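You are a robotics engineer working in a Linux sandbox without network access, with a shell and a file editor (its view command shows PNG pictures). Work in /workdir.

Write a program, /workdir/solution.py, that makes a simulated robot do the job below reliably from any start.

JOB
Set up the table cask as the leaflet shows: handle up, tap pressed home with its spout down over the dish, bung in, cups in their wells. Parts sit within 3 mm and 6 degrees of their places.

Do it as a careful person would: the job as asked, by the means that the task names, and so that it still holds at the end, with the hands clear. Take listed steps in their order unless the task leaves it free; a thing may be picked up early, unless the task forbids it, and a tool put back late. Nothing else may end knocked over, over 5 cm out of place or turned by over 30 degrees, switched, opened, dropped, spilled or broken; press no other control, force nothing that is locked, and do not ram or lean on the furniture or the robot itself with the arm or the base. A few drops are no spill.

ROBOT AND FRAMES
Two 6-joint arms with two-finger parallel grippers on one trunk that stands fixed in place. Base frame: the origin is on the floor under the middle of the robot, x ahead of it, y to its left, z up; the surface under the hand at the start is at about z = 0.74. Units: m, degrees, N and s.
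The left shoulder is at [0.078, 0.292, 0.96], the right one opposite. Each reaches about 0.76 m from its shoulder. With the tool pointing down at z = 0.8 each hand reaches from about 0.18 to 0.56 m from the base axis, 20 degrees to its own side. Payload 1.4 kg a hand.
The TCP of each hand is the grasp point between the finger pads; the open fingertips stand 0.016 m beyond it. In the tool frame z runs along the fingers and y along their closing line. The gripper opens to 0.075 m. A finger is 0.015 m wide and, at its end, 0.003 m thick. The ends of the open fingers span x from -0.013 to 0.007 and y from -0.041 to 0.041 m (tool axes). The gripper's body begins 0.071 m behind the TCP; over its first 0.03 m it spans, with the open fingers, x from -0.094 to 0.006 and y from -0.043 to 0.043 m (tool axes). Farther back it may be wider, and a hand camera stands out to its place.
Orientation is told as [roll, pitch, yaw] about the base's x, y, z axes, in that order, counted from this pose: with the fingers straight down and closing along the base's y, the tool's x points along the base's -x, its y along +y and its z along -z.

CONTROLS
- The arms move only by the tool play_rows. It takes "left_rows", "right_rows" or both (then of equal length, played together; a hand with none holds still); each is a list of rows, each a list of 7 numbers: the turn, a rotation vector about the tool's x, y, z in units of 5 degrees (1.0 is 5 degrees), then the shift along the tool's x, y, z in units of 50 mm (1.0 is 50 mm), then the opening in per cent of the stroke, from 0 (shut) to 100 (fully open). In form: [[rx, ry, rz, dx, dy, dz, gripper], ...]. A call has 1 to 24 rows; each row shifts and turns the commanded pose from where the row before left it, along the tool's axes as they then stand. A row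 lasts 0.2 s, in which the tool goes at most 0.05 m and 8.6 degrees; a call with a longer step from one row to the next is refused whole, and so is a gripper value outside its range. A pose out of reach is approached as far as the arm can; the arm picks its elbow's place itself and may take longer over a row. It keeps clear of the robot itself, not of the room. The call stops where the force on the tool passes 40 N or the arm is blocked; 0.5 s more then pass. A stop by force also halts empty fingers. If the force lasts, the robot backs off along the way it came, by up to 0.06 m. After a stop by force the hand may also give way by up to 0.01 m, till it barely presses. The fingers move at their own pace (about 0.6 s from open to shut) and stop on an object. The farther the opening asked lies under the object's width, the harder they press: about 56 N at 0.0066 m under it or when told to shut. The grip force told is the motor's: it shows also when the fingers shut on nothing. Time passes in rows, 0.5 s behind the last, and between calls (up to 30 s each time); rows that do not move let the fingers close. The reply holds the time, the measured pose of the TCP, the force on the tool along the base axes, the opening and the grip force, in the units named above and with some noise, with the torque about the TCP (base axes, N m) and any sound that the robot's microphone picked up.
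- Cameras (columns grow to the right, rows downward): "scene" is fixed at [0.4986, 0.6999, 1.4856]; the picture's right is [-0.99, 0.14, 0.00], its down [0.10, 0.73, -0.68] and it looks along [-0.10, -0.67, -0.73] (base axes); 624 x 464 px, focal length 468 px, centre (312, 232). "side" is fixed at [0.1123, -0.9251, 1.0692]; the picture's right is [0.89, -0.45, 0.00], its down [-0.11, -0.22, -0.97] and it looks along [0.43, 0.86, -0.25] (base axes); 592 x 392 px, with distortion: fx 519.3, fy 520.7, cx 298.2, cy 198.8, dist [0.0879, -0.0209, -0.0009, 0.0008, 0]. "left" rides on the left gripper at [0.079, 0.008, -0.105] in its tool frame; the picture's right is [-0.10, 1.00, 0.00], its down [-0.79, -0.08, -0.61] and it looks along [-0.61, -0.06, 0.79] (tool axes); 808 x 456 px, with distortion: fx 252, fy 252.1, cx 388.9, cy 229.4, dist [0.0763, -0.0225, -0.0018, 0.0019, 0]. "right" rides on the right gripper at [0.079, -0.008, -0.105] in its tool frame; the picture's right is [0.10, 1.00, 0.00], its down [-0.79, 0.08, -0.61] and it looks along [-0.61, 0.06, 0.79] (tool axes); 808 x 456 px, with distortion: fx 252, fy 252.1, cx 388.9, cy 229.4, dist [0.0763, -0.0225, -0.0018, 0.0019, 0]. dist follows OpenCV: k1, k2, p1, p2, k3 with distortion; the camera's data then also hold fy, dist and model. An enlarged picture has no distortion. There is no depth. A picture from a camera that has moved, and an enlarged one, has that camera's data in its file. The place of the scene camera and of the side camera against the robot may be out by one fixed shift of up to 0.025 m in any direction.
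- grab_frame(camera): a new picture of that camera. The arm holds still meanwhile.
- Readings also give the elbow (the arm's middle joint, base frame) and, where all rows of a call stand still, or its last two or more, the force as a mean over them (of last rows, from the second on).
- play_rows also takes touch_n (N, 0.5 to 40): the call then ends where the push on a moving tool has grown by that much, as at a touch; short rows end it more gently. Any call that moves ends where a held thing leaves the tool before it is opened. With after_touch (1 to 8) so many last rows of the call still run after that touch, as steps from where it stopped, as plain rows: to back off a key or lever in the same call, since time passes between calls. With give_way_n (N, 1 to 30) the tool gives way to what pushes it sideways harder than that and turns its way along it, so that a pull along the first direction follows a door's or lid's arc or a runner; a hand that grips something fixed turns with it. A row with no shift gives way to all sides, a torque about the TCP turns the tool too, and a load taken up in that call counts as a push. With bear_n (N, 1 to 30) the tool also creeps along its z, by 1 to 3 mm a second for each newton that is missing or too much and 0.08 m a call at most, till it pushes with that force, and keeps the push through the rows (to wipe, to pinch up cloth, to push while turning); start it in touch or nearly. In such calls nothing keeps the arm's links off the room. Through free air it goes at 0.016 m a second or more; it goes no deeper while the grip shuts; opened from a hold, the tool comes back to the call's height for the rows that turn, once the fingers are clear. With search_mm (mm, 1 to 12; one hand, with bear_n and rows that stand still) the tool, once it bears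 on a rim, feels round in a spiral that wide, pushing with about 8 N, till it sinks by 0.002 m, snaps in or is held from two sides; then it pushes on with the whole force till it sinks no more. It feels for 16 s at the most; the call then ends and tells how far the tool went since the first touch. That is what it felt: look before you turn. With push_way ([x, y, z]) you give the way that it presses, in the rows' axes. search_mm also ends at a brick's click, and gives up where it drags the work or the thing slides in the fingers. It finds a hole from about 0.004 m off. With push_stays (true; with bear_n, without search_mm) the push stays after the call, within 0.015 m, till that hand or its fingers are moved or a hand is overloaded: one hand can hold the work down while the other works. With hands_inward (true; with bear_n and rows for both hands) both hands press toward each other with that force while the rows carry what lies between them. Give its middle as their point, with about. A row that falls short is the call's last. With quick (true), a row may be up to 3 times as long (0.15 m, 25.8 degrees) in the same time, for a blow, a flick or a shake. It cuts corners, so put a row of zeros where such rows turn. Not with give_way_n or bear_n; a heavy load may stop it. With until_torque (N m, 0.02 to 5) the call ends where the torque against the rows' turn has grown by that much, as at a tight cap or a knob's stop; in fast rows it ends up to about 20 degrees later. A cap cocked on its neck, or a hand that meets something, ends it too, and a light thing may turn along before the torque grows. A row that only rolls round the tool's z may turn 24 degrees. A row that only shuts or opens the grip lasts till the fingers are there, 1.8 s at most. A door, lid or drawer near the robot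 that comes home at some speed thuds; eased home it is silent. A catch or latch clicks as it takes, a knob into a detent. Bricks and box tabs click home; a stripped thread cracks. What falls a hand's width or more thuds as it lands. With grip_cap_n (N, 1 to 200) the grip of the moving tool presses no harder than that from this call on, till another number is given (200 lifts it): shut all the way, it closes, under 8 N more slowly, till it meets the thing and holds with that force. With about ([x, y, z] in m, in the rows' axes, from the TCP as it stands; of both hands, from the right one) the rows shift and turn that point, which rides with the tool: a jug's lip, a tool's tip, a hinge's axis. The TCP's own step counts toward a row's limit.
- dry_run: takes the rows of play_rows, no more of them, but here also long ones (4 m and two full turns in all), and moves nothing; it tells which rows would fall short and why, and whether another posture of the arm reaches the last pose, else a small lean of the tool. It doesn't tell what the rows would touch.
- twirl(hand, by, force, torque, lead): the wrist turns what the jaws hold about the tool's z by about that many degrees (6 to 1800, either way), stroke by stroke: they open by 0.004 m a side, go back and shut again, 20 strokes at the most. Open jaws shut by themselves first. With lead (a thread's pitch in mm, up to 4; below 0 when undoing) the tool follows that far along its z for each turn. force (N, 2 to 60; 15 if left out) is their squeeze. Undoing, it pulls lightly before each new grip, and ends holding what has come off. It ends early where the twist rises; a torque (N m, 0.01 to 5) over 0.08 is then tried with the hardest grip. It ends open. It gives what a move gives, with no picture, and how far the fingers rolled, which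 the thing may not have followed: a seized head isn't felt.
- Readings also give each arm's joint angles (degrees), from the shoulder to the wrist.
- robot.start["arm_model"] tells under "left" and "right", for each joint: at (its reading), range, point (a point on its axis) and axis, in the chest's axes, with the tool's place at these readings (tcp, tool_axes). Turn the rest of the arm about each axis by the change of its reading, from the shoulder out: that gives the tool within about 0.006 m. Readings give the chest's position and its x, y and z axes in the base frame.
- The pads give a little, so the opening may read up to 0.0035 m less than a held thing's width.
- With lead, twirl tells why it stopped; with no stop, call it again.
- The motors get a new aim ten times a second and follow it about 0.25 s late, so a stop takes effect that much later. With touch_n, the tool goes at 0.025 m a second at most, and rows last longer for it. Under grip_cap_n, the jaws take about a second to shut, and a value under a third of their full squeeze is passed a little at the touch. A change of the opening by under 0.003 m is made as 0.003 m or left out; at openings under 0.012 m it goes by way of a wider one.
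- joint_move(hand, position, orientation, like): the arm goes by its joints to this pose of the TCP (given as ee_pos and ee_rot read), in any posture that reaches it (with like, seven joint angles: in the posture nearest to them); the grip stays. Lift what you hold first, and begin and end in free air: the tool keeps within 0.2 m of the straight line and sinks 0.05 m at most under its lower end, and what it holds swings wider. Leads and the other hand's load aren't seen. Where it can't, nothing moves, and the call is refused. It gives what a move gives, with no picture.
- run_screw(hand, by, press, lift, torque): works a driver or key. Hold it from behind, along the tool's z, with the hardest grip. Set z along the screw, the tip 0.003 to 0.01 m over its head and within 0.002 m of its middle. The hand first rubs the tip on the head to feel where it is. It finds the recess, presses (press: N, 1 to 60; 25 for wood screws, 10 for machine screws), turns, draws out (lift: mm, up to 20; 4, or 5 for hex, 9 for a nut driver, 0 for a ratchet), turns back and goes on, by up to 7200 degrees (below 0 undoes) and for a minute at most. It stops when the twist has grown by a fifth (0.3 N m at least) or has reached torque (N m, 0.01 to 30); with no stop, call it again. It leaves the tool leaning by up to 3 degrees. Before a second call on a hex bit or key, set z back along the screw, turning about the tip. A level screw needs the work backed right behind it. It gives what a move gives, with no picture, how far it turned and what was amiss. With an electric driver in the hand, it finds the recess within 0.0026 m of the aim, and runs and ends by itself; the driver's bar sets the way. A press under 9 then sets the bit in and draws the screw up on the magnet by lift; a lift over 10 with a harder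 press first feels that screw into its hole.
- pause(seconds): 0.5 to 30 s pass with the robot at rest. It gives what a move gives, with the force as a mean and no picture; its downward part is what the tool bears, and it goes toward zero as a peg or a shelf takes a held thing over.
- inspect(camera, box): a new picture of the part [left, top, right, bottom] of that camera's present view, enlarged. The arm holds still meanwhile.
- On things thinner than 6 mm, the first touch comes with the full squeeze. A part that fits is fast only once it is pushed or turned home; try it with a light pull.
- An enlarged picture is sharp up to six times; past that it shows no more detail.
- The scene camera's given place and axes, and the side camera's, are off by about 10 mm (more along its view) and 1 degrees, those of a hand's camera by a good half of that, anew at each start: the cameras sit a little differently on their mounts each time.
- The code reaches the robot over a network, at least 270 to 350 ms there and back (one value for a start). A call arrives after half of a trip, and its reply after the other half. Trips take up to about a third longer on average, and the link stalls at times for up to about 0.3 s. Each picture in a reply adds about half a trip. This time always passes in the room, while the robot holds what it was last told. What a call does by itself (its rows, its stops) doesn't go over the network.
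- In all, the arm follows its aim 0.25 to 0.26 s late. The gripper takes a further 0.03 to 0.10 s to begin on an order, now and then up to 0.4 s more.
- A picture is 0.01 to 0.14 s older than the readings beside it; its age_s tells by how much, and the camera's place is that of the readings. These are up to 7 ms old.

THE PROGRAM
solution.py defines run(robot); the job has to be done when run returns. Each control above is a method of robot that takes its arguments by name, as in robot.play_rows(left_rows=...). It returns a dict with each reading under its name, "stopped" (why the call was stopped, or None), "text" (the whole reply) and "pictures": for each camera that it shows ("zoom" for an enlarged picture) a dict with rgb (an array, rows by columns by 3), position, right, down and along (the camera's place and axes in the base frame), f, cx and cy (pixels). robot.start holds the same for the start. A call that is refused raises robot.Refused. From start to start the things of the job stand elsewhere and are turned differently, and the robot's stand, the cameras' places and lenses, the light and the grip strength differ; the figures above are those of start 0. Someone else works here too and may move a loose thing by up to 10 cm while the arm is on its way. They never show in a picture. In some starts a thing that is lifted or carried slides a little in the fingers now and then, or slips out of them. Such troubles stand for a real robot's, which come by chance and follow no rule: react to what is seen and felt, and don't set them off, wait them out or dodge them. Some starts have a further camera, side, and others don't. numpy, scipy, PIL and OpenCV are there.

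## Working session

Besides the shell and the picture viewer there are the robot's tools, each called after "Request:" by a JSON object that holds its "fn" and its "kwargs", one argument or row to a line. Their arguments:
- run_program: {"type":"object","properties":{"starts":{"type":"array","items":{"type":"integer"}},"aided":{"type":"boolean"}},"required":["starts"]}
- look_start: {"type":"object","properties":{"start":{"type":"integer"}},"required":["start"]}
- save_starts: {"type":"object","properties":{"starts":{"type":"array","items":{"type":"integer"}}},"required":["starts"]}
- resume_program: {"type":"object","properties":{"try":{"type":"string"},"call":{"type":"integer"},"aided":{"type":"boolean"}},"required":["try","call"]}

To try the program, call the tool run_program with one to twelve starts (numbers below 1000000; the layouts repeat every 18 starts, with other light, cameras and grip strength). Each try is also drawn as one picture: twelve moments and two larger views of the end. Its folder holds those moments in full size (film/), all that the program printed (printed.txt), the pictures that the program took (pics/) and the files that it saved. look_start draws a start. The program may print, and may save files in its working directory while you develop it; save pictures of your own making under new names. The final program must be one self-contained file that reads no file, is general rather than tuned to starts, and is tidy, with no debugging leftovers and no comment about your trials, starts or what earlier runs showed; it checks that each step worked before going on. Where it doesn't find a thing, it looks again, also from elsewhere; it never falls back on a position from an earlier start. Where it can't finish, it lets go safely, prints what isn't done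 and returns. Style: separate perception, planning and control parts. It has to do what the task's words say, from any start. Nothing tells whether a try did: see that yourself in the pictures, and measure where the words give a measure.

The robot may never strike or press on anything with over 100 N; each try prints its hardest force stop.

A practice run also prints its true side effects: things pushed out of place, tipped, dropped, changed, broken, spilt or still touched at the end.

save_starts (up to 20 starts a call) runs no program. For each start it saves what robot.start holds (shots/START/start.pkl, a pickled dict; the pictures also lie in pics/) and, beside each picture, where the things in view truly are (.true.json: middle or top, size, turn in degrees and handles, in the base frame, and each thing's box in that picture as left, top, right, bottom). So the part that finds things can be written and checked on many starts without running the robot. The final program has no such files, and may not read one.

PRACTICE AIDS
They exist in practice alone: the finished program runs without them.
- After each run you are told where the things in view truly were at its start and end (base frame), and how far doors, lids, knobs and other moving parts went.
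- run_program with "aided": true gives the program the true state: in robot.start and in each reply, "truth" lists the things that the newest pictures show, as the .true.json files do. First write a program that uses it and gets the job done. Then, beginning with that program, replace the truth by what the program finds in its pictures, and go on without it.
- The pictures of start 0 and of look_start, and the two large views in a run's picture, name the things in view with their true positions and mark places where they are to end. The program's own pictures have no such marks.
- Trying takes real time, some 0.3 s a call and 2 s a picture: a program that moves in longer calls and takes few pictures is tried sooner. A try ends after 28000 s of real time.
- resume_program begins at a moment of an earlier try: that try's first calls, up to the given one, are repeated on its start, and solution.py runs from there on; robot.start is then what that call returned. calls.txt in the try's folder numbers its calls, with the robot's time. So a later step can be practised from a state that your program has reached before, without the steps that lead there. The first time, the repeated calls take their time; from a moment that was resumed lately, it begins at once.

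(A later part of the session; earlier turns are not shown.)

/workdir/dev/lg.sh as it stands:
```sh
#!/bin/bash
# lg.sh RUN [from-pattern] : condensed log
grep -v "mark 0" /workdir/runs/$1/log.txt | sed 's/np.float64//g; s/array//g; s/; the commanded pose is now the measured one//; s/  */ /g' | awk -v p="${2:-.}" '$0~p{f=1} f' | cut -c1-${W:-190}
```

```bash
cd /workdir && cat src/70_arm.py src/63_seats.py
```

```text
# ======================================================================================
# Control: moving a soft arm along true joint angles
# ======================================================================================

FRICTION = np.array([0.35, 0.5, 0.7, 0.8, 0.55, 0.55]) * DEG
FRICTION_PER_LOAD = np.array([0, 0.08, 0, 0, 0, 0]) * DEG
ROCKING = np.array([0.95, 2.4, -1.9, 1.7, 1.3, 1.2]) * DEG
SHAKING = 0.6 * ROCKING * (-1) ** (np.add.outer(np.arange(20), [3, 0, 0, 0, 3, 3]) // 2)
SCATTER = np.array([0.1, 0.17, 0.2, 0.13, 0.06, 0.08]) * DEG
EXTRA_DELAY = np.array([0, 0, 0, 0.1, 0.1, 0.1])
ROW_TIME = 0.2
FAST, BRISK, SLOW, GENTLE = 0.16, 0.08, 0.04, 0.03
EVERY_JOINT = np.ones(6, bool)
NO_FORCE = np.zeros(3)


class Trouble(Exception):
    """Something did not go as planned; the step can be tried again."""


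class Blocked(Trouble):
    """The arm has stopped against something."""


class Stumped(Trouble):
    """There is no plan, and little hope that another try finds one."""


class Strayed(Trouble):
    def __init__(self, thing):
        super().__init__(f'the {thing.kind.name} is not where it was')
        self.thing = thing


class Arm:
    """Commands for one arm.

    droop is how far its joints would hang off their aims without friction. exit is the way back to
    free air while the hand is at work among things. gripped is the opening at which the jaws
    took hold. snapped tells that a part was heard to go home.
    """

    def __init__(self, robot, world, limb):
        self.robot, self.world, self.limb = robot, world, limb
        self.droop = np.array([0, 0.2, 0.15, 0, 0, 0]) * DEG
        self.friction = FRICTION.copy()
        self.grip = 100.0
        self.gripped = 0.0
        self.exit = None
        self.snapped = False

    def note(self, reply):
        for limb in self.world.limbs:
            limb.note(reply)
        self.snapped |= 'snap' in reply['text']

    def told_tool(self, aims):
        return self.limb.root @ link_frames(aims)[..., 6, :, :]

    def take_over(self):
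        """Gives the arm its present place as an absolute aim, from which the rows then count."""
        limb = self.limb
        aim = np.clip(self.aims(limb.q), JOINT_LOW - 2 * DEG, JOINT_HIGH + 2 * DEG)
        tool = self.told_tool(aim)
        angles = Rotation.from_matrix(tool[:3, :3] * [-1, 1, -1]).as_euler('xyz', degrees=True)
        with contextlib.suppress(self.robot.Refused):
            reply = self.robot.joint_move(hand=limb.name, position=tool[:3, 3].tolist(),
                                          orientation=angles.tolist(), like=limb.as_told(aim))
            limb.aim = limb.read(reply) if reply['stopped'] else aim
            self.note(reply)

    def rows(self, aims):
        """The rows that lead from the present aim through these."""
        tools = self.told_tool(np.r_[[self.limb.aim], aims])
        moves = pose_twist(inverse(tools[:-1]) @ tools[1:])
        return np.c_[moves[:, 3:] / (5 * DEG), moves[:, :3] / (50 * MM), np.full(len(moves), self.grip)]

    def play(self, aims, partner=None, partner_aims=None, **options):
        """Leads the motors through these aims, a row each. Raises Trouble if the arm is stopped.

        The other arm, if given as partner, goes through aims of its own in the same rows.
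        """
        arms = [self, partner] if partner else [self]
        paths = np.clip([aims, partner_aims] if partner else [aims], JOINT_LOW - 2 * DEG, JOINT_HIGH + 2 * DEG)
        steps = [np.array([arm.limb.aim for arm in arms])]
        for step in np.swapaxes(paths, 0, 1):
            for count in itertools.count(2):
                parts = np.linspace(steps[-1], step, count)
                moves = pose_twist(inverse(self.told_tool(parts[:-1])) @ self.told_tool(parts[1:]))
                if norm(moves[..., :3]).max() < 48 * MM and norm(moves[..., 3:]).max() < 8.3 * DEG:
                    break
            steps += list(parts[1:])
        for first in range(1, len(steps), 24):
            part = dict(zip(arms, np.swapaxes(steps[first:first + 24], 0, 1)))
            rows = {arm.limb.name + '_rows': arm.rows(part[arm]).tolist() for arm in arms}
            reply = self.robot.play_rows(**rows, **options)
            for arm in arms:
                arm.limb.aim = arm.limb.read(reply) if reply['stopped'] else part[arm][-1]
            self.note(reply)
            if reply['stopped']:
                for arm in arms:
                    arm.take_over()
                raise (Blocked if 'blocked' in reply['stopped'] else Trouble)(reply['stopped'])

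    def rest(self, seconds=0.6):
        self.note(self.robot.pause(seconds=seconds))

    def jaws(self, opening, force=200):
        self.grip = float(np.clip(100 * opening / STROKE, 0, 100))
        self.play([self.limb.aim] * 3, grip_cap_n=force)

    def holds(self):
        """Whether the jaws still have what they took."""
        return self.limb.opening > max(0.35 * self.gripped, 0.6 * MM)

    def aims(self, q, ways=0, force=NO_FORCE, point=np.zeros(3)):
        """Aims that bring the joints to the true angles q, each moving the way given by ways.

        With force, the point of the hand (in the tool's frame) also presses with it.
        """
        limb = self.limb
        frames = link_frames(q)

        def torques_of(force, point):
            return joint_torques(frames, frames[..., 6, :3, :3] @ point + frames[..., 6, :3, 3], force)

        weight = own_weight(frames)
        load = np.zeros(6)
        if limb.held:
            load = torques_of(limb.held.kind.mass * GRAVITY, apply(limb.held.place.value, limb.held.kind.middle))
        lead = (ways * (self.friction + FRICTION_PER_LOAD * abs(weight + load)) - self.droop
                + (torques_of(force, point) - load) / STIFFNESS)
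        return q - limb.error(weight - STIFFNESS * lead) + lead

    def follow(self, path, speed=FAST, force=NO_FORCE):
        """Goes from where the arm is through the true joint angles of path, pushing with force."""
        path = np.r_[[self.limb.q], path]
        lengths = np.maximum(joint_distance(path[1:], path[:-1]),
                             norm(np.diff(path[:, 3:], axis=0)) * 0.27)
        total = np.r_[0, np.cumsum(lengths)]
        if total[-1] < 0.2 * MM:
            return
        count = 1 + int(total[-1] / (speed * ROW_TIME))
        paces = np.r_[0.5, np.ones(count), 0.6, 0.3] if speed > SLOW else np.ones(count)
        marks = np.r_[0, np.cumsum(paces)] / paces.sum() * total[-1]
        q = np.stack([np.interp(marks, total, column) for column in path.T], -1)
        steps = np.diff(q, axis=0)
        ways, way = [], np.zeros(6)
        for step in steps:
            way = np.clip(way + step / (0.12 * DEG), -1, 1)
            ways.append(way)
        ahead = np.r_[steps[1:], np.zeros((1, 6))] * EXTRA_DELAY / ROW_TIME
        aims = self.aims(q[1:], np.array(ways), force) + ahead
        self.play(np.r_[aims, aims[-1:], aims[-1:]])
        if speed == SLOW:
            beyond = np.clip(self.limb.q - q[-1], -0.6 * DEG, 0.6 * DEG) * (abs(q[-1] - q[0]) > 1.2 * DEG)
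            self.droop += 0.25 * beyond
            self.friction -= 0.25 * beyond * way

    def angles_for(self, tools, point=np.zeros(3)):
        q = self.limb.reach(tools, point)
        if np.any(self.limb.margin(q) < -1 * DEG):
            raise Trouble('out of reach')
        return q

    def glide(self, tool, speed=SLOW, force=NO_FORCE):
        """Goes the straight way to a pose of the tool."""
        start = self.limb.T
        move = pose_twist(inverse(start) @ tool)
        shares = np.linspace(0, 1, 3 + int(norm(move[:3]) / (10 * MM)))[1:, None]
        self.follow(self.angles_for(start @ pose(turn(shares * move[3:]), shares * move[:3])), speed, force)

    def withdraw(self, distance):
        """Goes back along exit, as far as the arm can."""
        way, self.exit = self.exit, None
        for share in (1, 0.7, 0.4):
            tool = shift(way * distance * share) @ self.limb.T
            if self.limb.margin(self.limb.reach(tool)) > 0:
                return self.glide(tool)

    def relax(self):
        """Stays in place with no push left in the motors."""
        self.play([self.aims(self.limb.q)] * 2)

    def rock(self, q, joints=EVERY_JOINT):
        """Rocks some joints about q with a dying swing, which friction can't stop far from q."""
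        limb = self.limb
        middle = self.aims(np.where(joints, q, limb.q))
        swing = np.repeat(np.r_[np.linspace(1, 0.37, 10) * (-1) ** np.arange(10), 0], 2)
        self.play(middle + swing[:, None] * ROCKING * joints)
        self.droop += 0.5 * np.clip(limb.q - q, -0.6 * DEG, 0.6 * DEG) * joints

    def levers(self, point):
        """How a point of the hand and the hand's turn change with each joint."""
        frames = self.limb.frames()
        return jacobian(frames, apply(frames[6], point))

    def settle(self, tool, tolerance):
        """Rocks those joints into place that keep the tool from this pose."""
        for _ in range(3):
            q = self.angles_for(tool)
            if norm(tool[:3, 3] - self.limb.T[:3, 3]) > tolerance:
                off = abs(q - self.limb.q) * norm(self.levers(np.zeros(3))[:3].T)
                self.rock(q, off > min(0.4 * tolerance, 0.9 * off.max()))

    def lead_joint(self, point, way):
        """The joint that, turning alone, takes a point of the hand most nearly along way."""
        levers = self.levers(point)[:3].T
        return int(np.argmax(abs(unit(levers) @ way) * (norm(levers) > 0.1) - [0, 0, 0, 0.1, 0.1, 1]))

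    def line_up(self, tool, point, way, gap, tolerance, tries=10):
        """Stands gap short of a pose, so that one joint alone can take a point of the hand there.

        Gives how far the point would miss its place.
        """
        limb = self.limb
        tool = limb.frames(self.angles_for(tool, point))[6]
        lead = self.lead_joint(point, way)
        others = np.arange(6) != lead
        for attempt in range(tries + 1):
            J = self.levers(point)
            drive = J[:, lead] / (J[:3, lead] @ way)
            miss = np.r_[apply(tool, point) - apply(limb.T, point),
                         turn_vector(tool[:3, :3] @ limb.T[:3, :3].T)]
            ahead = miss[:3] @ way
            miss -= drive * ahead
            J = J - np.outer(drive, way @ J[:3])
            placed = 0.6 * gap < ahead < 2 * gap and norm(miss[3:]) < 1.3 * DEG
            if placed and norm(miss[:3]) < tolerance or attempt == tries:
                return norm(miss[:3])
            if not placed or norm(miss[:3]) > 5 * MM:
                q = self.angles_for(tool)
                q[lead] -= gap / (self.levers(point)[:3, lead] @ way)
                self.rock(q, others if 0.6 * gap < ahead < 2 * gap else EVERY_JOINT)
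                continue
            options = []
            for count in (1, 2, 3):
                for joints in map(list, itertools.combinations(np.flatnonzero(others), count)):
                    scale = np.r_[np.ones(3), np.full(3, tolerance / (1.5 * DEG))]
                    A, b = J[:, joints] * scale[:, None], miss * scale
                    step = np.linalg.lstsq(A, b, rcond=None)[0]
                    options.append((np.sum((A @ step - b) ** 2) + np.sum((A * SCATTER[joints]) ** 2), joints, step))
            _, joints, step = min(options, key=lambda option: option[0])
            q = limb.q
            q[joints] += step
            self.rock(q, np.isin(np.arange(6), joints))

    def advance(self, point, way, distance):
        """Takes a point of the hand along way by turning one joint, while friction holds the rest."""
        limb = self.limb
        lead = self.lead_joint(point, way)
        step = np.eye(6)[lead] * distance / (self.levers(point)[:3, lead] @ way)
        shares = np.r_[np.linspace(0, 1, 3 + int(distance / (5 * MM))), 1, 1]
        goal = limb.q + step
        self.play(self.aims(limb.q + shares[:, None] * step, np.sign(step)))
        for _ in range(3):
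            if (goal - limb.q)[lead] / step[lead] * distance > 2 * MM:
                self.play([limb.aim + np.sign(step) * 0.3 * DEG] * 2)

    def press(self, tool, point, force):
        """Goes to a pose while a point of the hand presses with a force; shaking overcomes friction."""
        start, q = self.limb.q, self.angles_for(tool, point)
        shares = np.minimum(np.arange(1, 21) / 10, 1)[:, None]
        aims = self.aims(start + shares * (q - start), 0, shares * force, point)
        with contextlib.suppress(Blocked):
            self.play(np.r_[aims + SHAKING, aims[-1:], [self.aims(q)] * 2])


class Seat:
    """The place on the thing base where the leaflet wants a thing of some kind.

    The thing's point tip goes in first, and for the length depth. It has to meet its place within
    slack, and takes up to force to go home. The hand may let go of it when it is loose above its place.
    """

    FITS = {  # tip, depth, slack, loose (millimetres), forces
        SADDLE: (-10, 9, 0.6, 2, (5, 10, 16)),
        DISH: (0, 11, 0.8, 3, (2, 4)),
        CASK: (70, 0, 0.9, 0, (3,)),
        TAP: (-11, 10, 0.5, 0, (4, 8, 12, *range(16, 45, 3))),
        BUNG: (0, 10, 0.6, 0, (5, 10)),
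        CUP: (0, 11, 0.9, 3, (2, 4)),
    }
    SHIFT, TURN = 2.2 * MM, 4.5 * DEG

    def __init__(self, kind, base, place, needs=()):
        self.kind, self.base, self.place, self.needs = kind, base, place, needs
        *lengths, self.forces = self.FITS[kind]
        tip, self.depth, self.slack, self.loose = np.array(lengths) * MM
        self.tip = tip * Z
        self.tight = kind in (TAP, BUNG)

    @property
    def T(self):
        return self.base.T @ self.place

    @property
    def up(self):
        """The way out of the seat."""
        return self.base.T[:3, 2] if self.kind is CASK else self.T[:3, 2]

    def height(self, thing):
        return (apply(thing.T, self.tip) - apply(self.T, self.tip)) @ self.up

    def errors(self, thing):
        """How far a thing is shifted and turned from this place."""
        T = inverse(self.T) @ thing.T
        turned = angle_between(T[:3, 2], Z) if self.kind.round else norm(pose_twist(T @ self.kind.same)[:, 3:]).min()
        return norm(apply(T, self.kind.middle) - self.kind.middle), turned

    def holds(self, thing, leeway=1):
        shifted, turned = self.errors(thing)
        return (thing.known and thing.kind is self.kind and not thing.limb
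                and shifted < leeway * self.SHIFT and turned < leeway * self.TURN)


def leaflet_steps(world):
    """The seats in the leaflet's order; among seats of a kind, those farthest from the robot first."""
    plinth, cask = world.one(PLINTH), world.one(CASK)

    def on_plinth(kind, places):
        return sorted((Seat(kind, plinth, place) for place in places), key=lambda seat: -seat.T[0, 3])

    saddles, dish = on_plinth(SADDLE, SADDLE_SEATS), Seat(DISH, plinth, DISH_SEAT)
    cradle = Seat(CASK, plinth, CASK_SEAT, saddles)
    return (saddles + [dish, cradle, Seat(TAP, cask, TAP_SEAT, [cradle]), Seat(BUNG, cask, BUNG_SEAT, [cradle])]
            + on_plinth(CUP, CUP_SEATS))
```

```bash
cd /workdir && W=170 dev/lg.sh 025_start8 "FILL wooden|FILL bung" | head -70
```

```text
 568 1262 FILL bung [ 0.553 -0.04 0.916]
 568 1262 plan ('right', '', (3.9), 22, ([ 2., 8., 28.]), ([-0.2, -0.8, -0.6])) 2s
 584 1302 picked 20.5 [-2.2 0.1 2. 0.3 -1.3 -0.4]
 584 1302 plan ('right', '', (1.9), 22, ([ 1., 5., 28.]), ([-0.2, -0.8, -0.6])) 1s
 593 1329 line_up J2 3 rocks 0.42 seen 1.52
 596 1336 line_up J2 1 rocks 0.47 seen 0.42
 603 1349 pushed [ 0.2 0. -0.2 -0.1 -0.1 0.4] 
 608 1359 pushed [ 0.3 -0.2 -0.1 -1. -0.4 0.2] 
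 613 1366 => 0.3 mm 0.3 deg [ 0.1 -0.1 -0.1 -0.3 0.4 -149.9]
 613 1366 FILL cup [ 0.533 -0.139 0.753]
 613 1366 plan ('right', '', (3.9), 43, ([-3., 3., 40.]), ([ 0.5, -0.5, -0.7])) 1s
 629 1407 picked 42.5 [ 4.2 0.2 -1.8 -0.3 1. 0.3]
 629 1407 plan ('right', '', (1.8), 45, ([-6., 6., 38.]), ([ 0.5, -0.5, -0.7])) 1s
 639 1428 line_up J2 2 rocks 0.85 seen 1.73
 644 1441 line_up J2 2 rocks 0.56 seen 1.11
 650 1454 pushed [-0.2 0.8 0.3 -0.1 0. 0. ] 
 655 1460 => 0.8 mm 0.2 deg [ 0.5 -0.6 0.2 0.3 0. -165. ]
 655 1460 FILL cup [0.527 0.057 0.753]
 655 1460 plan ('right', '', (8.5), 43, ([ 0., -5., 39.]), ([-0. , 0.8, -0.6])) 2s
 668 1486 picked 41.4 [ 1.1 -0.1 1.4 0.4 -0.5 -0.3]
 668 1486 plan ('right', '', (6.7), 43, ([ 0., -4., 37.]), ([ 0. , 0.8, -0.6])) 1s
 670 1501 lag right [-0. -2.4 4.1 -1.9 -0.4 -0.5] path [[-12, 24, 138, -36, -3, -2], [40, 48, 48, 47, 42, 63], [49, 66, 40, 54, 51, 64], [48, 73, 33, 56, 52, 67]] t: 1500
 686 1562 line_up J2 10 rocks 0.47 seen 1.36
 695 1605 line_up J2 8 rocks 0.79 seen 1.68
 699 1622 line_up J2 3 rocks 0.70 seen 1.37
 701 1628 line_up J2 1 rocks 0.74 seen 0.81
 705 1638 pushed [-2. -0.1 6.8 0.3 1. 0.1] 
 708 1645 pushed [-1.6 -0.9 4.7 -0.5 0.2 0.1] 
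 710 1651 lag right [-0.1 0.3 -4.3 2.8 -0.3 0.2] path [[48, 75, 37, 51, 52, 67], [51, 73, 36, 57, 53, 72], [51, 73, 35, 59, 53, 73], [52, 73, 35, 60, 53, 74]] t: 1650.8
 712 1651 track cup main 0.91 ['scene', 'right'] [ 0.9 0.7 -4.3 0.9 -0.3 -0. ]
 712 1651 => 1.0 mm 0.4 deg [ -0.8 0.2 0.4 0.4 -0.2 -29.9]
 712 1651 FILL cup [ 0.444 -0.142 0.753]
 712 1651 plan ('right', '', (3.6), 43, ([-3., -3., 40.]), ([ 0.4, 0.4, -0.8])) 2s
 726 1681 picked 40.9 [-0.6 0. 0.9 -0.1 0.1 0.3]
 726 1681 plan ('right', '', (1.7), 43, ([-3., -3., 40.]), ([ 0.4, 0.4, -0.8])) 1s
 734 1702 line_up J2 2 rocks 0.49 seen 0.57
 739 1712 pushed [-0.5 -0.7 0.6 -0. -0.1 0. ] 
 743 1719 => 1.1 mm 0.1 deg [ 0.9 -0.5 0.5 -0.1 -0. 90. ]
 743 1719 FILL cup [0.438 0.054 0.753]
 743 1719 plan ('right', '', (4.1), 43, ([ 3., -3., 39.]), ([-0.6, 0.6, -0.6])) 1s
 758 1753 picked 41.8 [-0.8 0.1 -0. -0.1 -0.3 0.2]
 758 1753 plan ('right', '', (1.9), 44, ([ 3., -3., 39.]), ([-0.6, 0.6, -0.6])) 2s
 766 1778 line_up J2 1 rocks 0.77 seen 0.63
 772 1790 pushed [ 0.8 0.2 0.3 -0.1 0.3 0.1] 
 777 1797 => 0.8 mm 0.3 deg [ 0.6 -0.3 0.1 0.3 0.1 -44.8]
 804 1824 track dish main 0.79 ['scene', 'side', 'right'] [-0. -0.2 -0. -0. -0.1 0. ]
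 807 1824 track tap main 0.75 ['scene', 'side', 'right'] [-0.3 0.6 -0.2 0.3 0.2 0.2]
 810 1824 track bung main 0.6 ['scene', 'side', 'right'] [ 1.3 -0.9 0.6 -0.9 -1.6 -0. ]
 810 1824 FILL cup [0.527 0.057 0.753]
 810 1824 plan ('left', '', (3.7), 43, ([-1., -4., 39.]), ([ 0.2, 0.8, -0.6])) 1s
 819 1874 track cup main 1.0 ['left'] [ 1.2 -5.7 1.3 -0.4 0.1 -0. ]
 825 1889 picked 41.8 [-0.7 0.2 1.5 -0.4 1.1 0.1]
 825 1889 plan ('left', '', (1.7), 44, ([-1., -3., 38.]), ([ 0.2, 0.8, -0.6])) 1s
 831 1907 line_up J2 2 rocks 0.72 seen 1.05
 835 1917 pushed [-0.7 -0.9 0.4 -0.5 -0.1 0.1] 
 839 1924 => 1.8 mm 2.1 deg [ -2.1 -1.5 0.5 -1.6 1.3 -29.8]
 870 1946 track bung main 0 ['scene', 'side', 'right'] [0. 0. 0. 0. 0. 0.]
 873 1946 track bung main 0 ['scene', 'side', 'right'] [-0. 0. 0. 0. 0. 0.]
 873 1946 TROUBLE the bung is not where it was @ ['attempt', 'review', 'see']
 878 1946 identify scene bung [0.584 0.226] -> None
 879 1946 identify scene bung [0.571 0.076] -> None
 880 1946 identify scene bung [0.526 0.146] -> None
 881 1946 identify scene bung [0.531 0.127] -> None
 882 1946 identify scene bung [0.513 0.2 ] -> None
 885 1946 identify side bung [0.526 0.589] -> None
 886 1946 identify left bung [0.61 0.607] -> None
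 887 1946 identify left bung [0.691 0.599] -> None
 888 1946 identify left bung [0.686 0.615] -> None
 889 1946 identify left bung [0.656 0.608] -> None
 890 1946 identify left bung [0.295 0.599] -> None
```

```bash
cd /workdir && W=170 dev/lg.sh 025_start20 "FILL tap" | head -90; ls runs/025_start20 | grep -v "^[vw][0-9]" ; tail -5 runs/025_start20/calls.txt
```

```text
 568 1325 FILL tap [0.421 0. 0.844]
 568 1325 plan ('left', 'TA', (37.2), 4, ([17., 26., 28.]), ([-0.8, -0.6, 0. ])) 45s
 583 1372 picked 3.9 [-1.3 0.1 0.1 -0.3 0.2 0.1]
 583 1372 plan ('left', 'TA', (34.9), 6, ([18., 24., 28.]), ([-0.8, -0.6, -0. ])) 4s
 595 1394 put down tap table [-0.1 2.3 -0.9 0.2 0.7 0.5]
 595 1394 plan ('left', 'A', (28.9), 4, ([15., 28., 28.]), ([-0.6, -0.8, -0. ])) 4s
 611 1427 picked 3.9 [-2.1 0.1 0.1 -0. 1.3 -0. ]
 611 1427 plan ('left', 'A', (26.3), 6, ([13., 29., 28.]), ([-0.6, -0.8, 0. ])) 2s
 616 1442 put down tap air [-0.2 1.6 -0.6 0.2 -0.7 1. ]
 616 1442 plan ('right', '', (18.3), 18, ([ 0., 0., 43.]), ([-0. , -0.2, -1. ])) 2s
 619 1457 lag right [ 0.9 -0.4 1. -4.4 -0.5 2.7] path [[-75, -16, 100, 80, 1, 1], [-30, 1, 103, 54, -39, -48], [-6, 5, 111, 33, -60, -74], [20, 17, 114, 9, -80, -98]] t: 
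 641 1508 picked 16.6 [ 1. -0.1 -0.5 0.2 -0.4 1.7]
 641 1508 plan ('right', '', (11.6), 19, ([ 0., -1., 44.]), ([-0. , -0.1, -1. ])) 2s
 673 1590 line_up J1 4 rocks 0.25 seen 0.42
 676 1598 helper left most 22 [ 0. -0.7 -0.7] pusher 61
 681 1603 pushed [-0.3 0.2 1.8 0.2 -0.1 -0.6] cask [ 0.7 -0.7 -0. -0.3 -0.1 0. ] sad [0.0, 0.2]
 686 1613 pushed [-0.1 0.2 1.2 -0.3 -0.6 -0.1] cask [ 0.6 0. -1.8 0.2 -0.1 -0.1] sad [0.0, 1.8]
 691 1622 pushed [-0.3 0. 1.1 0.1 -0.3 0.1] cask [ 0.5 -0. -2.2 0.1 -0.1 -0.1] sad [0.0, 1.7]
 696 1630 pushed [-0.3 0.1 1.2 -0.1 -0.3 0.1] cask [ 0.8 0.5 -3.1 0.5 -0.2 -0.2] sad [0.0, 1.9]
 701 1639 pushed [-0.3 -0.1 1.2 -0.2 -0.5 0.1] cask [ 0.6 0.6 -4. 0.6 -0.2 0. ] sad [0.0, 2.1]
 706 1648 pushed [-0.3 -0. 1.2 -0.2 -0.7 -0. ] cask [ 0.5 1.1 -5.3 0.9 -0.2 0. ] sad [0.0, 3.5]
 707 1655 STOPPED play_rows row 12 (left hand): the arm was blocked
 713 1658 pushed [-0.4 -0. 1.3 -0.4 -0.5 0.6] cask [ 0.2 1.4 -5.6 1.1 -0.1 -0. ] sad [0.0, 3.4]
 718 1666 pushed [-0. -0.4 1.3 -0.7 -1.1 -0. ] cask [ 0. 1.8 -7.6 1.4 0. 0. ] sad [0.0, 5.2]
 723 1676 pushed [ 0. 0.2 1.4 -1.6 -0.6 0. ] cask [ -0.5 2.5 -10.7 2. 0.3 0.3] sad [0.0, 7.7]
 724 1685 SOUND heard: snap
 728 1685 pushed [-0. -0.1 0.1 0.1 -0.1 0.9] cask [ -0.8 3.2 -12.5 2.4 0.2 0.7] sad [0.0, 7.8]
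 728 1685 tap True at 34 N drift 12
 737 1700 track cask main 0.93 ['scene', 'side', 'left', 'right'] [ 0.3 -1.8 8.2 -1.4 -0.2 -0.7]
 746 1700 => 0.2 mm 0.9 deg [-0.1 -0. 0.1 0.3 -0. 0.9]
 746 1700 FILL cask [0.573 0.003 0.864]
 746 1700 plan ('right', '', (3.6), 16, ([-0., 81., 87.]), ([ 0. , -0.5, -0.9])) 1s
 762 1748 picked 15.5 [-1.5 -0.3 0.8 0.1 0.1 1. ]
 762 1748 plan ('right', '', (1.7), 18, ([ 0., 82., 86.]), ([ 0. , -0.5, -0.9])) 2s
 777 1805 line_up J2 9 rocks 0.69 seen 0.36
 782 1815 pushed [ 1.9 -1. 0.5 -0.3 -0. 0.4] 
 786 1823 => 0.7 mm 0.5 deg [ 0.6 -0.8 0.6 -0.4 -0.3 -0.2]
 786 1823 FILL saddle [0.545 0.003 0.764]
 786 1823 plan ('right', '', (3.6), 16, ([-0., 81., 87.]), ([ 0. , -0.5, -0.9])) 1s
 802 1860 picked 15.5 [-2.3 -0.2 0.4 0.1 -0.5 1.1]
 807 1860 => 3.4 mm 0.8 deg [ 2.3 -0.4 -1.9 -1.2 0.3 -179.8]
 807 1860 off saddle [ 2.3 -0.4 -1.9 -1.2 0.3 -179.8]
 807 1860 FILL saddle [0.545 0.003 0.764]
 812 1884 track cask main 0 ['scene', 'side', 'right'] [0. 0. 0. 0. 0. 0.]
 815 1884 track cask main 0 ['scene', 'side', 'right'] [0. 0. 0. 0. 0. 0.]
 815 1884 TROUBLE the cask is not where it was @ ['put_down', 'check_grip', 'see']
 818 1884 track cask main 0.95 ['scene', 'side', 'right'] [-17.1 29. -22.3 18.2 1.3 -12.4]
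 818 1884 FILL saddle [0.545 0.003 0.764]
 820 1916 lag right [ 0.7 -2.3 1.3 -5.1 -1.7 -5.4] path [[0, 0, 123, 68, -43, -105], [4, -14, 103, 87, -37, -98], [28, 7, 99, 88, 17, 88], [29, 9, 109, 80, 23, 104]] t: 1
 826 1922 track cask main 0 ['scene', 'side', 'right'] [ 0. -0. -0. 0. 0. 0.]
 829 1922 track cask main 0 ['scene', 'side', 'right'] [ 0. -0. -0. 0. 0. 0.]
 829 1922 TROUBLE the cask is not where it was @ ['put_down', 'check_grip', 'see']
 832 1922 track cask main 0 ['scene', 'side', 'right'] [ 0. -0. -0. 0. 0. 0.]
 835 1959 lag right [ 1.1 -2.5 -1.9 6.7 -9.2 1.4] path [[28, 11, 107, 78, 22, 104], [-9, 17, 117, 61, -13, 58], [-14, 24, 116, 61, -19, 51], [-18, 33, 113, 62, -25, 44]] 
 836 1964 lag right [-0. -3. -2.4 9. -9.9 0.6] path [[-17, 31, 111, 69, -34, 45], [-20, 41, 110, 65, -31, 38], [-20, 42, 109, 64, -31, 37], [-21, 44, 109, 63, -30, 36]] t
 839 1971 put down cask table [-31.5 -22.1 62.6 -8.6 0.9 -6.3]
 844 1971 identify scene cask [ 0.312 -0.284] -> None
 847 1971 identify scene cask [ 0.294 -0.291] -> None
 850 1971 identify scene cask [ 0.254 -0.248] -> None
 853 1971 identify side cask [ 0.274 -0.286] -> None
 856 1971 identify side cask [ 0.256 -0.233] -> None
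 859 1971 identify side cask [ 0.31 -0.275] -> None
 860 1971 identify left cask [0.788 0.545] -> None
 861 1971 identify left cask [0.181 0.569] -> None
 862 1971 identify right cask [ 0.31 -0.285] -> None
 863 1971 identify right cask [ 0.292 -0.289] -> None
 864 1971 identify right cask [ 0.274 -0.295] -> None
 865 1971 identify scene cask [ 0.311 -0.285] -> None
 868 1971 identify scene cask [ 0.293 -0.292] -> None
 869 1971 identify scene cask [ 0.255 -0.248] -> None
 870 1971 identify side cask [ 0.274 -0.286] -> None
 873 1971 identify side cask [ 0.258 -0.223] -> None
 876 1971 identify side cask [ 0.295 -0.236] -> None
 877 1971 identify left cask [0.608 0.649] -> None
 878 1971 identify left cask [0.784 0.559] -> None
 879 1971 identify left cask [0.184 0.598] -> None
 880 1971 identify right cask [ 0.292 -0.291] -> None
 881 1971 identify right cask [ 0.274 -0.295] -> None
 882 1971 identify right cask [ 0.27 -0.24] -> None
 886 2070 identify right cask [ 0.294 -0.234] -> None
 887 2070 identify right cask [ 0.271 -0.243] -> None
 888 2070 identify right cask [ 0.267 -0.243] -> None
 889 2070 identify right cask [ 0.291 -0.236] -> None
 890 2070 identify right cask [ 0.267 -0.244] -> None
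 891 2070 identify right cask [ 0.323 -0.281] -> None
 898 2110 identify left cask [0.579 0.248] -> None
 899 2110 identify left cask [0.396 0.087] -> None
 900 2110 identify left cask [0.559 0.227] -> None
 901 2110 identify left cask [0.524 0.216] -> None
 902 2110 identify left cask [0.521 0.238] -> None
calls.txt
film
film.png
log.txt
pics
printed.txt
solution.py
1421 3560.5 s inspect
1422 3563.1 s play_rows
1423 3567.0 s play_rows
1424 3567.5 s inspect
1425 3568.1 s inspect
```

```bash
cd /workdir && cat src/45_eyes.py; sed -n 1,140p src/40_world.py
```

```text
# ======================================================================================
# Perception: measuring things that are about where they are thought to be
# ======================================================================================

GOOD_MATCH, SURE_MATCH = 0.6, 0.82
UPSETS = [(0.03, 0.03), (2, 2), (8, 12)]
GREAT_UPSETS = [(8, 12), (14, 12), (8, 25), (15, 30), (15, 30)]
LANDMARKS = (PLINTH, CASK, SADDLE)
ANCHORS = (PLINTH, LEAFLET, CASK, RACK, BLOCK)
CUBE = np.array(list(itertools.product((-1, 1), repeat=3)))


class Eyes:
    def __init__(self, robot, world):
        self.robot, self.world, self.filter = robot, world, world.filter
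        self.rng = np.random.default_rng(0)

    def zoom(self, camera, points=None):
        """A picture of these points of the room, or of all that the camera sees."""
        box_ = [0, 0, *map(int, camera.size)]
        if points is not None:
            box_ = camera.box_around(apply(inverse(camera.T), points))
        return Picture(self.robot.inspect(camera=camera.name, box=box_)['pictures']['zoom'])

    def find_mount(self, limb):
        """Learns how the hand's camera sits from the edges of its own empty fingers."""
        camera = self.world.hand_cameras[limb]
        fingers = finger_mesh(limb.opening, FINGER[3:])
        reach = apply(limb.T, fingers.ends.reshape(-1, 3))
        picture = self.zoom(camera, np.concatenate([reach + corner * 12 * MM for corner in CUBE]))
        guess = camera.mount.guess().inverse()
        fit = fit_mesh(fingers, picture, guess.T, self.filter.cov_of(guess), None, self.rng)
        if fit and fit.match > GOOD_MATCH:
            self.filter.learn(guess, fit.T, fit.weight / 4, fit.pull / 4)
            return True
        return False

    def anchors(self):
        return [thing for thing in self.world.known() if thing.kind in ANCHORS and not thing.limb]

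    def oriented(self, camera):
        """Whether it is well known where the things are as seen from this camera."""
        anchors = self.anchors()
        if not anchors:
            return True
        guess = camera.guess().inverse() @ anchors[0].guess()
        R = guess.T[:3, :3]
        return np.trace((R @ self.filter.cov_of(guess)[:3, :3] @ R.T)[:2, :2]) < (7 * MM) ** 2

    def orient(self, camera, picture):
        """Finds a camera's place from all the large things at once. Tells whether it could."""
        anchors = self.anchors()
        if anchors and not self.oriented(camera):
            first = anchors[0]
            meshes = [thing.kind.mesh.moved(inverse(first.T) @ thing.T) for thing in anchors]
            guess = camera.guess().inverse() @ first.guess()
            fits = [fit_mesh(sum(meshes[1:], meshes[0]), picture, guess.T, self.filter.cov_of(guess) * widen,
                             self.world.screens(camera)(*anchors), self.rng) for widen in (1, 1, 2.5)]
            fit = max(filter(None, fits), key=lambda fit: fit.merit, default=None)
            if fit is None or fit.match < GOOD_MATCH or fit.outline.length < 500:
                return False
            self.filter.learn(guess, fit.T, np.linalg.inv(spread(3, 0.6)))
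        for thing in anchors:
            if thing.kind in LANDMARKS:
                self.track(thing, [(camera, picture)], UPSETS[:1])
        return self.oriented(camera)

    def outline(self, thing, camera, picture, screen):
        """The thing's outline in a picture, or None where too little of it is in sight."""
        T = inverse(camera.T) @ thing.T
        points = apply(T, thing.kind.points)
        if not np.any(picture.holds(picture.project(points)) & (points[:, 2] > 0)):
            return None
        outline = Outline(thing.kind.mesh, T, picture, screen)
        enough = outline.length > 90 and outline.share > (0.3 if thing.kind.radius < 0.04 else 0.08)
        return outline if enough else None

    def measure(self, thing, shots):
        """Learns from a thing in some pictures. Gives how well it then matches them, or None."""
        for camera, picture in shots:
            screen = self.world.screens(camera)(thing)
            if self.outline(thing, camera, picture, screen):
                guess = camera.guess().inverse() @ thing.guess()
                fit = fit_mesh(thing.kind.mesh, picture, guess.T, self.filter.cov_of(guess), screen, self.rng)
                if fit and fit.match > GOOD_MATCH:
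                    self.filter.learn(guess, fit.T, fit.weight, fit.pull)
        found = np.array(list(self.matches(thing, shots).values()))
        return float(np.average(found[:, 0], weights=np.minimum(found[:, 1], 600))) if len(found) else None

    def matches(self, thing, shots):
        """For each camera that shows a thing, the share of its outline that is on edges, and its length."""
        found = {}
        for camera, picture in shots:
            outline = self.outline(thing, camera, picture, self.world.screens(camera)(thing))
            if outline:
                found[camera] = edge_match(picture, outline), outline.length
        return found

    def track(self, thing, shots, upsets):
        """Measures a thing that may have been upset by one of these (millimetres, degrees)."""
        before = kept = self.filter.save()
        best = 0
        for upset in upsets:
            self.filter.restore(before)
            thing.loosen(*upset)
            match = self.measure(thing, shots)
            if match is None:
                break
            if match > max(best + 0.04, GOOD_MATCH):
                best, kept = match, self.filter.save()
            if best > SURE_MATCH:
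                break
        self.filter.restore(kept)
        return best if best or match is not None else None

    def in_sight(self, camera, thing, view=None):
        """The share of a thing that a camera sees, or would see from the pose view."""
        points = apply(inverse(camera.T if view is None else view) @ thing.T, thing.kind.points)
        return np.mean(camera.holds(points) & ~self.world.screens(camera, view)(thing).hides(points))

    def shots(self, thing, spot=None, cameras=None, rim=14 * MM):
        """A close picture of a thing, and of the point spot, from each camera that sees the thing."""
        shots = []
        for camera in self.world.cameras if cameras is None else cameras:
            if self.oriented(camera) and self.in_sight(camera, thing) > 0.15:
                guess = camera.guess().inverse() @ thing.guess()
                room = rim + 2.5 * np.sqrt(np.trace(self.filter.cov_of(guess)[:3, :3]))
                points = apply(thing.T, thing.kind.points)
                if spot is not None:
                    points = np.r_[points, spot + CUBE * 12 * MM]
                shots.append((camera, self.zoom(camera, np.concatenate([points + c * room for c in unit(CUBE)]))))
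        return shots

    def look(self, thing, **options):
        """Measures a thing and the large ones about it. Gives those that don't match their places."""
        shots = self.shots(thing, **options)
        others = [other for other in self.world.known() if other.kind in LANDMARKS and not other.goes_with(thing)]
        strayed = [other for other in others if self.track(other, shots, UPSETS[:2]) == 0]
        return [thing] * (self.track(thing, shots, UPSETS) == 0) + strayed

    def find_handle(self, cask):
        """Tries every turn of the cask about its axis, since its round body matches in all of them."""
        shots = self.shots(cask, rim=45 * MM)
        before = self.filter.save()
        best = 0, before
        for angle in np.arange(0, 360, 15) * DEG:
            self.filter.restore(before)
            cask.place.value = cask.place.value @ spin(Z, angle)
            self.filter.loosen(cask.place, spread((2, 2, 0), (0, 0, 6)))
            best = max(best, (self.measure(cask, shots) or 0, self.filter.save()), key=lambda tried: tried[0])
        self.filter.restore(best[1])


# ======================================================================================
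# Perception: one Kalman filter for where the cameras, the hands and the things truly are
# ======================================================================================

class Guess:
    """An uncertain pose. slope tells its small motion for each number of the filter."""

    __array_ufunc__ = None

    def __init__(self, T, slope):
        self.T, self.slope = T, slope

    def __matmul__(self, other):
        if isinstance(other, Guess):
            return Guess(self.T @ other.T, adjoint(inverse(other.T)) @ self.slope + other.slope)
        return Guess(self.T @ other, adjoint(inverse(other)) @ self.slope)

    def inverse(self):
        return Guess(inverse(self.T), -adjoint(self.T) @ self.slope)


class Block:
    """Six numbers of the filter, which correct a pose or six joint angles."""

    def __init__(self, value, first):
        self.value = value
        self.span = slice(first, first + 6)
        self.slope = np.eye(6, Filter.SIZE, first)

    def guess(self):
        return Guess(self.value, self.slope)

    def correct(self, step):
        self.value = self.value @ twist_pose(step) if self.value.ndim == 2 else self.value + step


class Filter:
    SIZE = 6 * 28
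    FIT_FLOOR = spread(0.12, 0.06)

    def __init__(self):
        self.cov = np.zeros((self.SIZE, self.SIZE))
        self.blocks = []

    def add(self, value, cov):
        self.blocks.append(Block(value, 6 * len(self.blocks)))
        self.reset(self.blocks[-1], value, cov)
        return self.blocks[-1]

    def reset(self, block, value, cov):
        block.value = value
        self.cov[block.span] = self.cov[:, block.span] = 0
        self.cov[block.span, block.span] = cov

    def assign(self, block, guess):
        rows = guess.slope @ self.cov
        block.value = guess.T
        self.cov[block.span], self.cov[:, block.span] = rows, rows.T
        self.cov[block.span, block.span] = rows @ guess.slope.T

    def loosen(self, block, cov):
        self.cov[block.span, block.span] += cov

    def fade(self, block, kept, deviation):
        """Keeps a share of each of a block's numbers and lets the rest be drawn anew."""
        block.value = block.value * kept
        self.cov[block.span] *= kept[:, None]
        self.cov[:, block.span] *= kept
        self.loosen(block, np.diag((1 - kept ** 2) * deviation ** 2))

    def save(self):
        return self.cov.copy(), [block.value for block in self.blocks]

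    def restore(self, state):
        self.cov = state[0].copy()
        for block, value in zip(self.blocks, state[1]):
            block.value = value

    def cov_of(self, guess):
        return guess.slope @ self.cov @ guess.slope.T

    def learn(self, guess, T, weight, pull=np.zeros(6)):
        """Takes in that the guessed pose was found at T, with weight and pull as in Fit."""
        damp = np.linalg.inv(np.eye(6) + weight @ self.FIT_FLOOR)
        pull = damp @ (weight @ pose_twist(inverse(guess.T) @ T) + pull)
        weight = damp @ weight
        shared = self.cov @ guess.slope.T
        gain = shared @ np.linalg.inv(np.eye(6) + weight @ guess.slope @ shared)
        step = gain @ pull
        self.cov -= gain @ weight @ shared.T
        self.cov = (self.cov + self.cov.T) / 2
        for block in self.blocks:
            block.correct(step[block.span])


LEANS = pose(turn(np.concatenate([[np.zeros(3)]] + [BEVELS * a * DEG for a in (0.5, 1, 2, 3, 4.5, 6)])))


class Limb:
    """What is known about one arm: its readings, and how its true pose differs from them.

    aim are the joint angles that the motors were last told. Under a motor's torque its link stands
    off the reading, by some backlash (play) and in proportion to the torque (give).
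    """

    PLAY_TORQUE = np.array([0.17, 0.17, 0.17, 0.06, 0.04, 0.04])
    WANDER = np.array([0.08, 0.06, 0.06, 0.14, 0.14, 0.1]) * DEG

    def __init__(self, name, filter_, start):
        def angles(values, deviations):
            return filter_.add(np.array(values) * DEG, np.diag(np.array(deviations) * DEG) ** 2)

        self.name, self.filter = name, filter_
        self.sign = 1 if name == 'right' else -1
        points = start['arm_model'][name]['point']
        self.root = shift(np.round(np.add(start['chest position'], [*points[0][:2], points[1][2]]), 3))
        self.base = filter_.add(self.root @ at(3, 0, 0) @ spin(Y, -0.9 * DEG),
                                spread((9, 6, 3), (0.25, 0.25, 0.3)))
        self.zero = angles([0, 0.35, 0.25, 0, 0, 0], [0.5, 0.4, 0.4, 2.2, 2, 2.4])
        self.play = angles([0.25, 0, 0, 0.1, 0.13, 0.06], [0.1, 0.03, 0.03, 0.05, 0.06, 0.05])
        self.give = angles([0.02, 0.045, 0.01, 0.25, 0.24, 0.2], [0.02, 0.02, 0.02, 0.12, 0.12, 0.12])
        self.wander = angles(np.zeros(6), self.WANDER / DEG)
        self.held = None
        self.aim = self.reading = self.read(start)
        self.torques = own_weight(link_frames(self.reading))
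        self.opening = start[name + '_grip_width']

    def read_tool(self, reply):
        R = Rotation.from_euler('xyz', reply[self.name + '_ee_rot'], degrees=True).as_matrix()
        return pose(R * [-1, 1, -1], reply[self.name + '_ee_pos'])

    def read(self, reply):
        """Joint angles as read, made finer with the reading of the tool's place."""
        a = reply[self.name + '_joint angles']
        q = np.array([self.sign * a[0], a[1], a[3], a[4], self.sign * (a[5] - 90), self.sign * a[6]]) * DEG
        frames = self.root @ link_frames(q)
        J = jacobian(frames, frames[6, :3, 3])[:3]
        miss = np.subtract(reply[self.name + '_ee_pos'], frames[6, :3, 3])
```

```bash
cd /workdir && sed -n 140,378p src/40_world.py; ls runs/025_start20/v08*.jpg runs/025_start8/v08*.jpg
```

```text
        miss = np.subtract(reply[self.name + '_ee_pos'], frames[6, :3, 3])
        return q + J.T @ np.linalg.solve(J @ J.T + 0.05 ** 2 * np.eye(3), miss)

    def as_told(self, q):
        """Joint angles in the form that the robot tells them in."""
        a = q / DEG
        return [self.sign * a[0], a[1], 0.0, a[2], a[3], self.sign * a[4] + 90, self.sign * a[5]]

    def note(self, reply):
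        reading = self.read(reply)
        torques = own_weight(link_frames(reading)) - STIFFNESS * (self.aim - reading)
        change = (norm(reading - self.reading) / (40 * DEG)
                  + (self.sag(torques) - self.sag(self.torques)) ** 2 / (0.5 * DEG) ** 2)
        self.filter.fade(self.wander, np.exp(-change), self.WANDER)
        self.reading, self.torques = reading, torques
        self.opening = reply[self.name + '_grip_width']

    def sag(self, torques):
        return self.give.value * torques + self.play.value * np.tanh(torques / self.PLAY_TORQUE)

    def error(self, torques):
        """True joint angles less their readings, while the motors bear these torques."""
        return self.zero.value + self.wander.value + self.sag(torques)

    @property
    def q(self):
        return self.reading + self.error(self.torques)

    def frames(self, q=None):
        return self.base.value @ link_frames(self.q if q is None else q)

    @property
    def T(self):
        return self.frames()[6]

    def guess(self):
        frames = link_frames(self.q)
        J = adjoint(pose(frames[6, :3, :3].T)) @ jacobian(frames, frames[6, :3, 3])
        slope = (self.zero.slope + self.wander.slope + self.torques[:, None] * self.give.slope
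                 + np.tanh(self.torques / self.PLAY_TORQUE)[:, None] * self.play.slope)
        return self.base.guess() @ Guess(frames[6], J @ slope)

    def solve(self, tool):
        """True joint angles for true tool poses."""
        return joint_angles(inverse(self.base.value) @ tool)

    def margin(self, q):
        """How far the joints are from their limits; below zero where q can't be reached.

        The last degrees of the elbow count less, since they add so little reach. The wrist has to
        keep off the first joint's axis.
        """
        q = q - self.zero.value
        bend = q[..., 2] - JOINT_LOW[2]
        reserve = 0.28 * bend * (abs(bend) + 10 * DEG)
        pitches = np.cumsum(q[..., 1:4], -1)
        out = np.sin(pitches) @ JOINT_STEPS[2:5, 2] + np.cos(pitches) @ JOINT_STEPS[2:5, 0]
        limits = np.minimum(q - JOINT_LOW, JOINT_HIGH - q).min(-1)
        return np.nan_to_num(np.min([limits, reserve, 5 * (out - 50 * MM)], 0), nan=-1)

    def reach(self, tools, point=np.zeros(3)):
        """Joint angles for tool poses, which lean a little about a point where they have to."""
        q = self.solve(tools[..., None, :, :] @ shift(point) @ LEANS @ shift(-point))
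        first = np.argmax(self.margin(q) > 0, -1)
        return np.take_along_axis(q, first[..., None, None], -2)[..., 0, :]


class Thing:
    """A thing whose place is given from its base: the room (None), a hand, or a thing that bears it.

    tumbled tells that it has fallen or been knocked, so that it may lie in any way.
    """

    def __init__(self, kind, filter_):
        self.kind, self.filter = kind, filter_
        self.place = filter_.add(np.eye(4), np.zeros((6, 6)))
        self.known = self.tumbled = False
        self.base = None

    def guess(self):
        return self.place.guess() if self.base is None else self.base.guess() @ self.place.guess()

    @property
    def T(self):
        return self.place.value if self.base is None else self.base.T @ self.place.value

    @property
    def middle(self):
        return apply(self.T, self.kind.middle)

    @property
    def limb(self):
        return self.base if isinstance(self.base, Limb) else None

    def goes_with(self, other):
        return other in (self, self.base) or isinstance(self.base, Thing) and self.base.goes_with(other)

    def own_cov(self, T, shifts, turns):
        """Covariance of a motion about the middle along the axes that T is given in."""
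        A = adjoint(inverse(T) @ shift(apply(T, self.kind.middle)))
        cov = A @ spread(shifts, turns) @ A.T
        if self.kind.round:
            cov[5] = cov[:, 5] = 0
        return cov

    def put(self, T, shifts, turns):
        """Starts afresh from the pose T; the deviations are in millimetres and degrees."""
        self.set_on(None)
        self.known = True
        self.filter.reset(self.place, T, self.own_cov(T, shifts, turns))

    def mount(self, base, place, shifts, turns):
        """Starts afresh from a place on the thing base."""
        self.set_on(base)
        self.known = base.known
        self.filter.reset(self.place, place, self.own_cov(place, shifts, turns))

    def loosen(self, shift_, turn_):
        """Allows for a move of about so many millimetres and degrees.

        On the table it is a level one, and a large one in a hand keeps between the jaws.
        """
        shifts, turns = ((1, 1, 0.05), (0.05, 0.05, 1)) if self.base is None else (1, 1)
        if self.limb and shift_ > 4:
            shifts, turns = (1, 0.2, 1), (0.4, 1.5, 0.4)
        self.filter.loosen(self.place, self.own_cov(self.place.value, np.multiply(shift_, shifts),
                                                    np.multiply(turn_, turns)))

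    def set_on(self, base):
        guess = self.guess()
        self.filter.assign(self.place, guess if base is None else base.guess().inverse() @ guess)
        if self.limb:
            self.limb.held = None
        self.base = base
        if self.limb:
            self.limb.held = self


class Camera:
    def __init__(self, name, data, filter_, limb=None, limb_told=np.eye(4)):
        self.name, self.limb = name, limb
        self.size = np.array(data['rgb'].shape[1::-1])
        self.f, self.centre = data['f'], np.array([data['cx'], data['cy']])
        self.bend = data.get('dist', (0, 0))[:2]
        told = inverse(limb_told) @ Picture(data).told
        self.mount = filter_.add(told, spread(5, 0.5) if limb else spread((16, 16, 20), 0.8))

    def guess(self):
        return self.mount.guess() if self.limb is None else self.limb.guess() @ self.mount.guess()

    @property
    def T(self):
        return self.mount.value if self.limb is None else self.limb.T @ self.mount.value

    def pixels(self, points):
        """Where points in the camera's frame are in its whole picture."""
        xy = points[..., :2] / np.maximum(points[..., 2:], 0.01)
        r2 = np.minimum(np.sum(xy ** 2, -1, keepdims=True), 3)
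        return xy * (1 + self.bend[0] * r2 + self.bend[1] * r2 ** 2) * self.f + self.centre

    def holds(self, points):
        pixels = self.pixels(points)
        return np.all((pixels > 0) & (pixels < self.size), -1) & (points[..., 2] > 0.03)

    def box_around(self, points):
        """The least sharp box of the picture's own shape around points in the camera's frame."""
        pixels = np.clip(self.pixels(points), 0, self.size)
        low, high = pixels.min(0), pixels.max(0)
        size = np.floor(self.size * np.clip(((high - low) / self.size).max(), 1 / 6, 1))
        corner = np.floor(np.clip((low + high - size) / 2, 0, self.size - size))
        return [int(v) for v in (*corner, *(corner + size))]


class World:
    KIT = [PLINTH, LEAFLET, CASK, RACK, BLOCK, SADDLE, SADDLE, CUP, CUP, CUP, CUP, DISH, TAP, BUNG]

    def __init__(self, start):
        self.filter = Filter()
        self.limbs = [Limb(name, self.filter, start) for name in ('left', 'right')]
        self.hand_cameras = {limb: Camera(limb.name, start['pictures'][limb.name], self.filter, limb,
                                          limb.read_tool(start)) for limb in self.limbs}
        self.fixed_cameras = [Camera(name, start['pictures'][name], self.filter)
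                              for name in ('scene', 'side') if name in start['pictures']]
        self.cameras = self.fixed_cameras + list(self.hand_cameras.values())
        self.things = [Thing(kind, self.filter) for kind in self.KIT]
        for saddle, place in zip(self.all(SADDLE), RACK_SEATS):
            saddle.mount(self.one(RACK), place, 0.3, 1)

    def all(self, kind):
        return [thing for thing in self.things if thing.kind is kind]

    def one(self, kind):
        return self.all(kind)[0]

    def known(self):
        return [thing for thing in self.things if thing.known]

    def riders(self, thing):
        """All that a thing or a hand bears."""
        return [other for other in self.things if other is not thing and other.goes_with(thing)]

    @contextlib.contextmanager
    def imagined(self):
        """Within this, things can be put elsewhere in thought."""
        state, bases = self.filter.save(), [(thing.base, thing.known) for thing in self.things]
        held = [limb.held for limb in self.limbs]
        try:
            yield
        finally:
            self.filter.restore(state)
            for thing, (base, known) in zip(self.things, bases):
                thing.base, thing.known = base, known
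            for limb, thing in zip(self.limbs, held):
                limb.held = thing

    def other(self, limb):
        return self.limbs[self.limbs[0] is limb]

    def screens(self, camera, view=None):
        """A function that gives all that stands before the camera, some things left out.

        With view, a hand camera's pose, its own arm is left out too.
        """
        C = inverse(camera.T if view is None else view)
        triangles = {thing: apply(C @ thing.T, thing.kind.mesh.triangles) for thing in self.known()}
        triangles[TRUNK] = apply(C, TRUNK.mesh.triangles)
        balls = []
        for limb in self.limbs:
            own = limb is camera.limb
            frames = C @ limb.frames()
            hand = finger_mesh(limb.opening + 2 * MM * (limb.held is not None)) + CARRIAGE
            triangles[limb] = apply(inverse(camera.mount.value) if own else frames[6], hand.triangles)
            if not own or view is None:
                balls.append(np.c_[ball_centres(frames), BALL_RADII][BALL_LINKS < (3 if own else 7)])

        def screen(*without):
            return Screen(np.concatenate([t for key, t in triangles.items() if key not in without]),
                          np.concatenate(balls))
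        return screen
runs/025_start20/v0812_right.jpg
runs/025_start20/v0812_scene.jpg
runs/025_start20/v0812_side.jpg
runs/025_start20/v0815_right.jpg
runs/025_start20/v0815_scene.jpg
runs/025_start20/v0815_side.jpg
runs/025_start20/v0826_right.jpg
runs/025_start20/v0826_scene.jpg
runs/025_start20/v0826_side.jpg
runs/025_start20/v0829_right.jpg
runs/025_start20/v0829_scene.jpg
runs/025_start20/v0829_side.jpg
runs/025_start20/v0832_right.jpg
runs/025_start20/v0832_scene.jpg
runs/025_start20/v0832_side.jpg
runs/025_start8/v0810_right.jpg
runs/025_start8/v0810_scene.jpg
runs/025_start8/v0810_side.jpg
runs/025_start8/v0870_right.jpg
runs/025_start8/v0870_scene.jpg
runs/025_start8/v0870_side.jpg
runs/025_start8/v0873_right.jpg
runs/025_start8/v0873_scene.jpg
runs/025_start8/v0873_side.jpg
```

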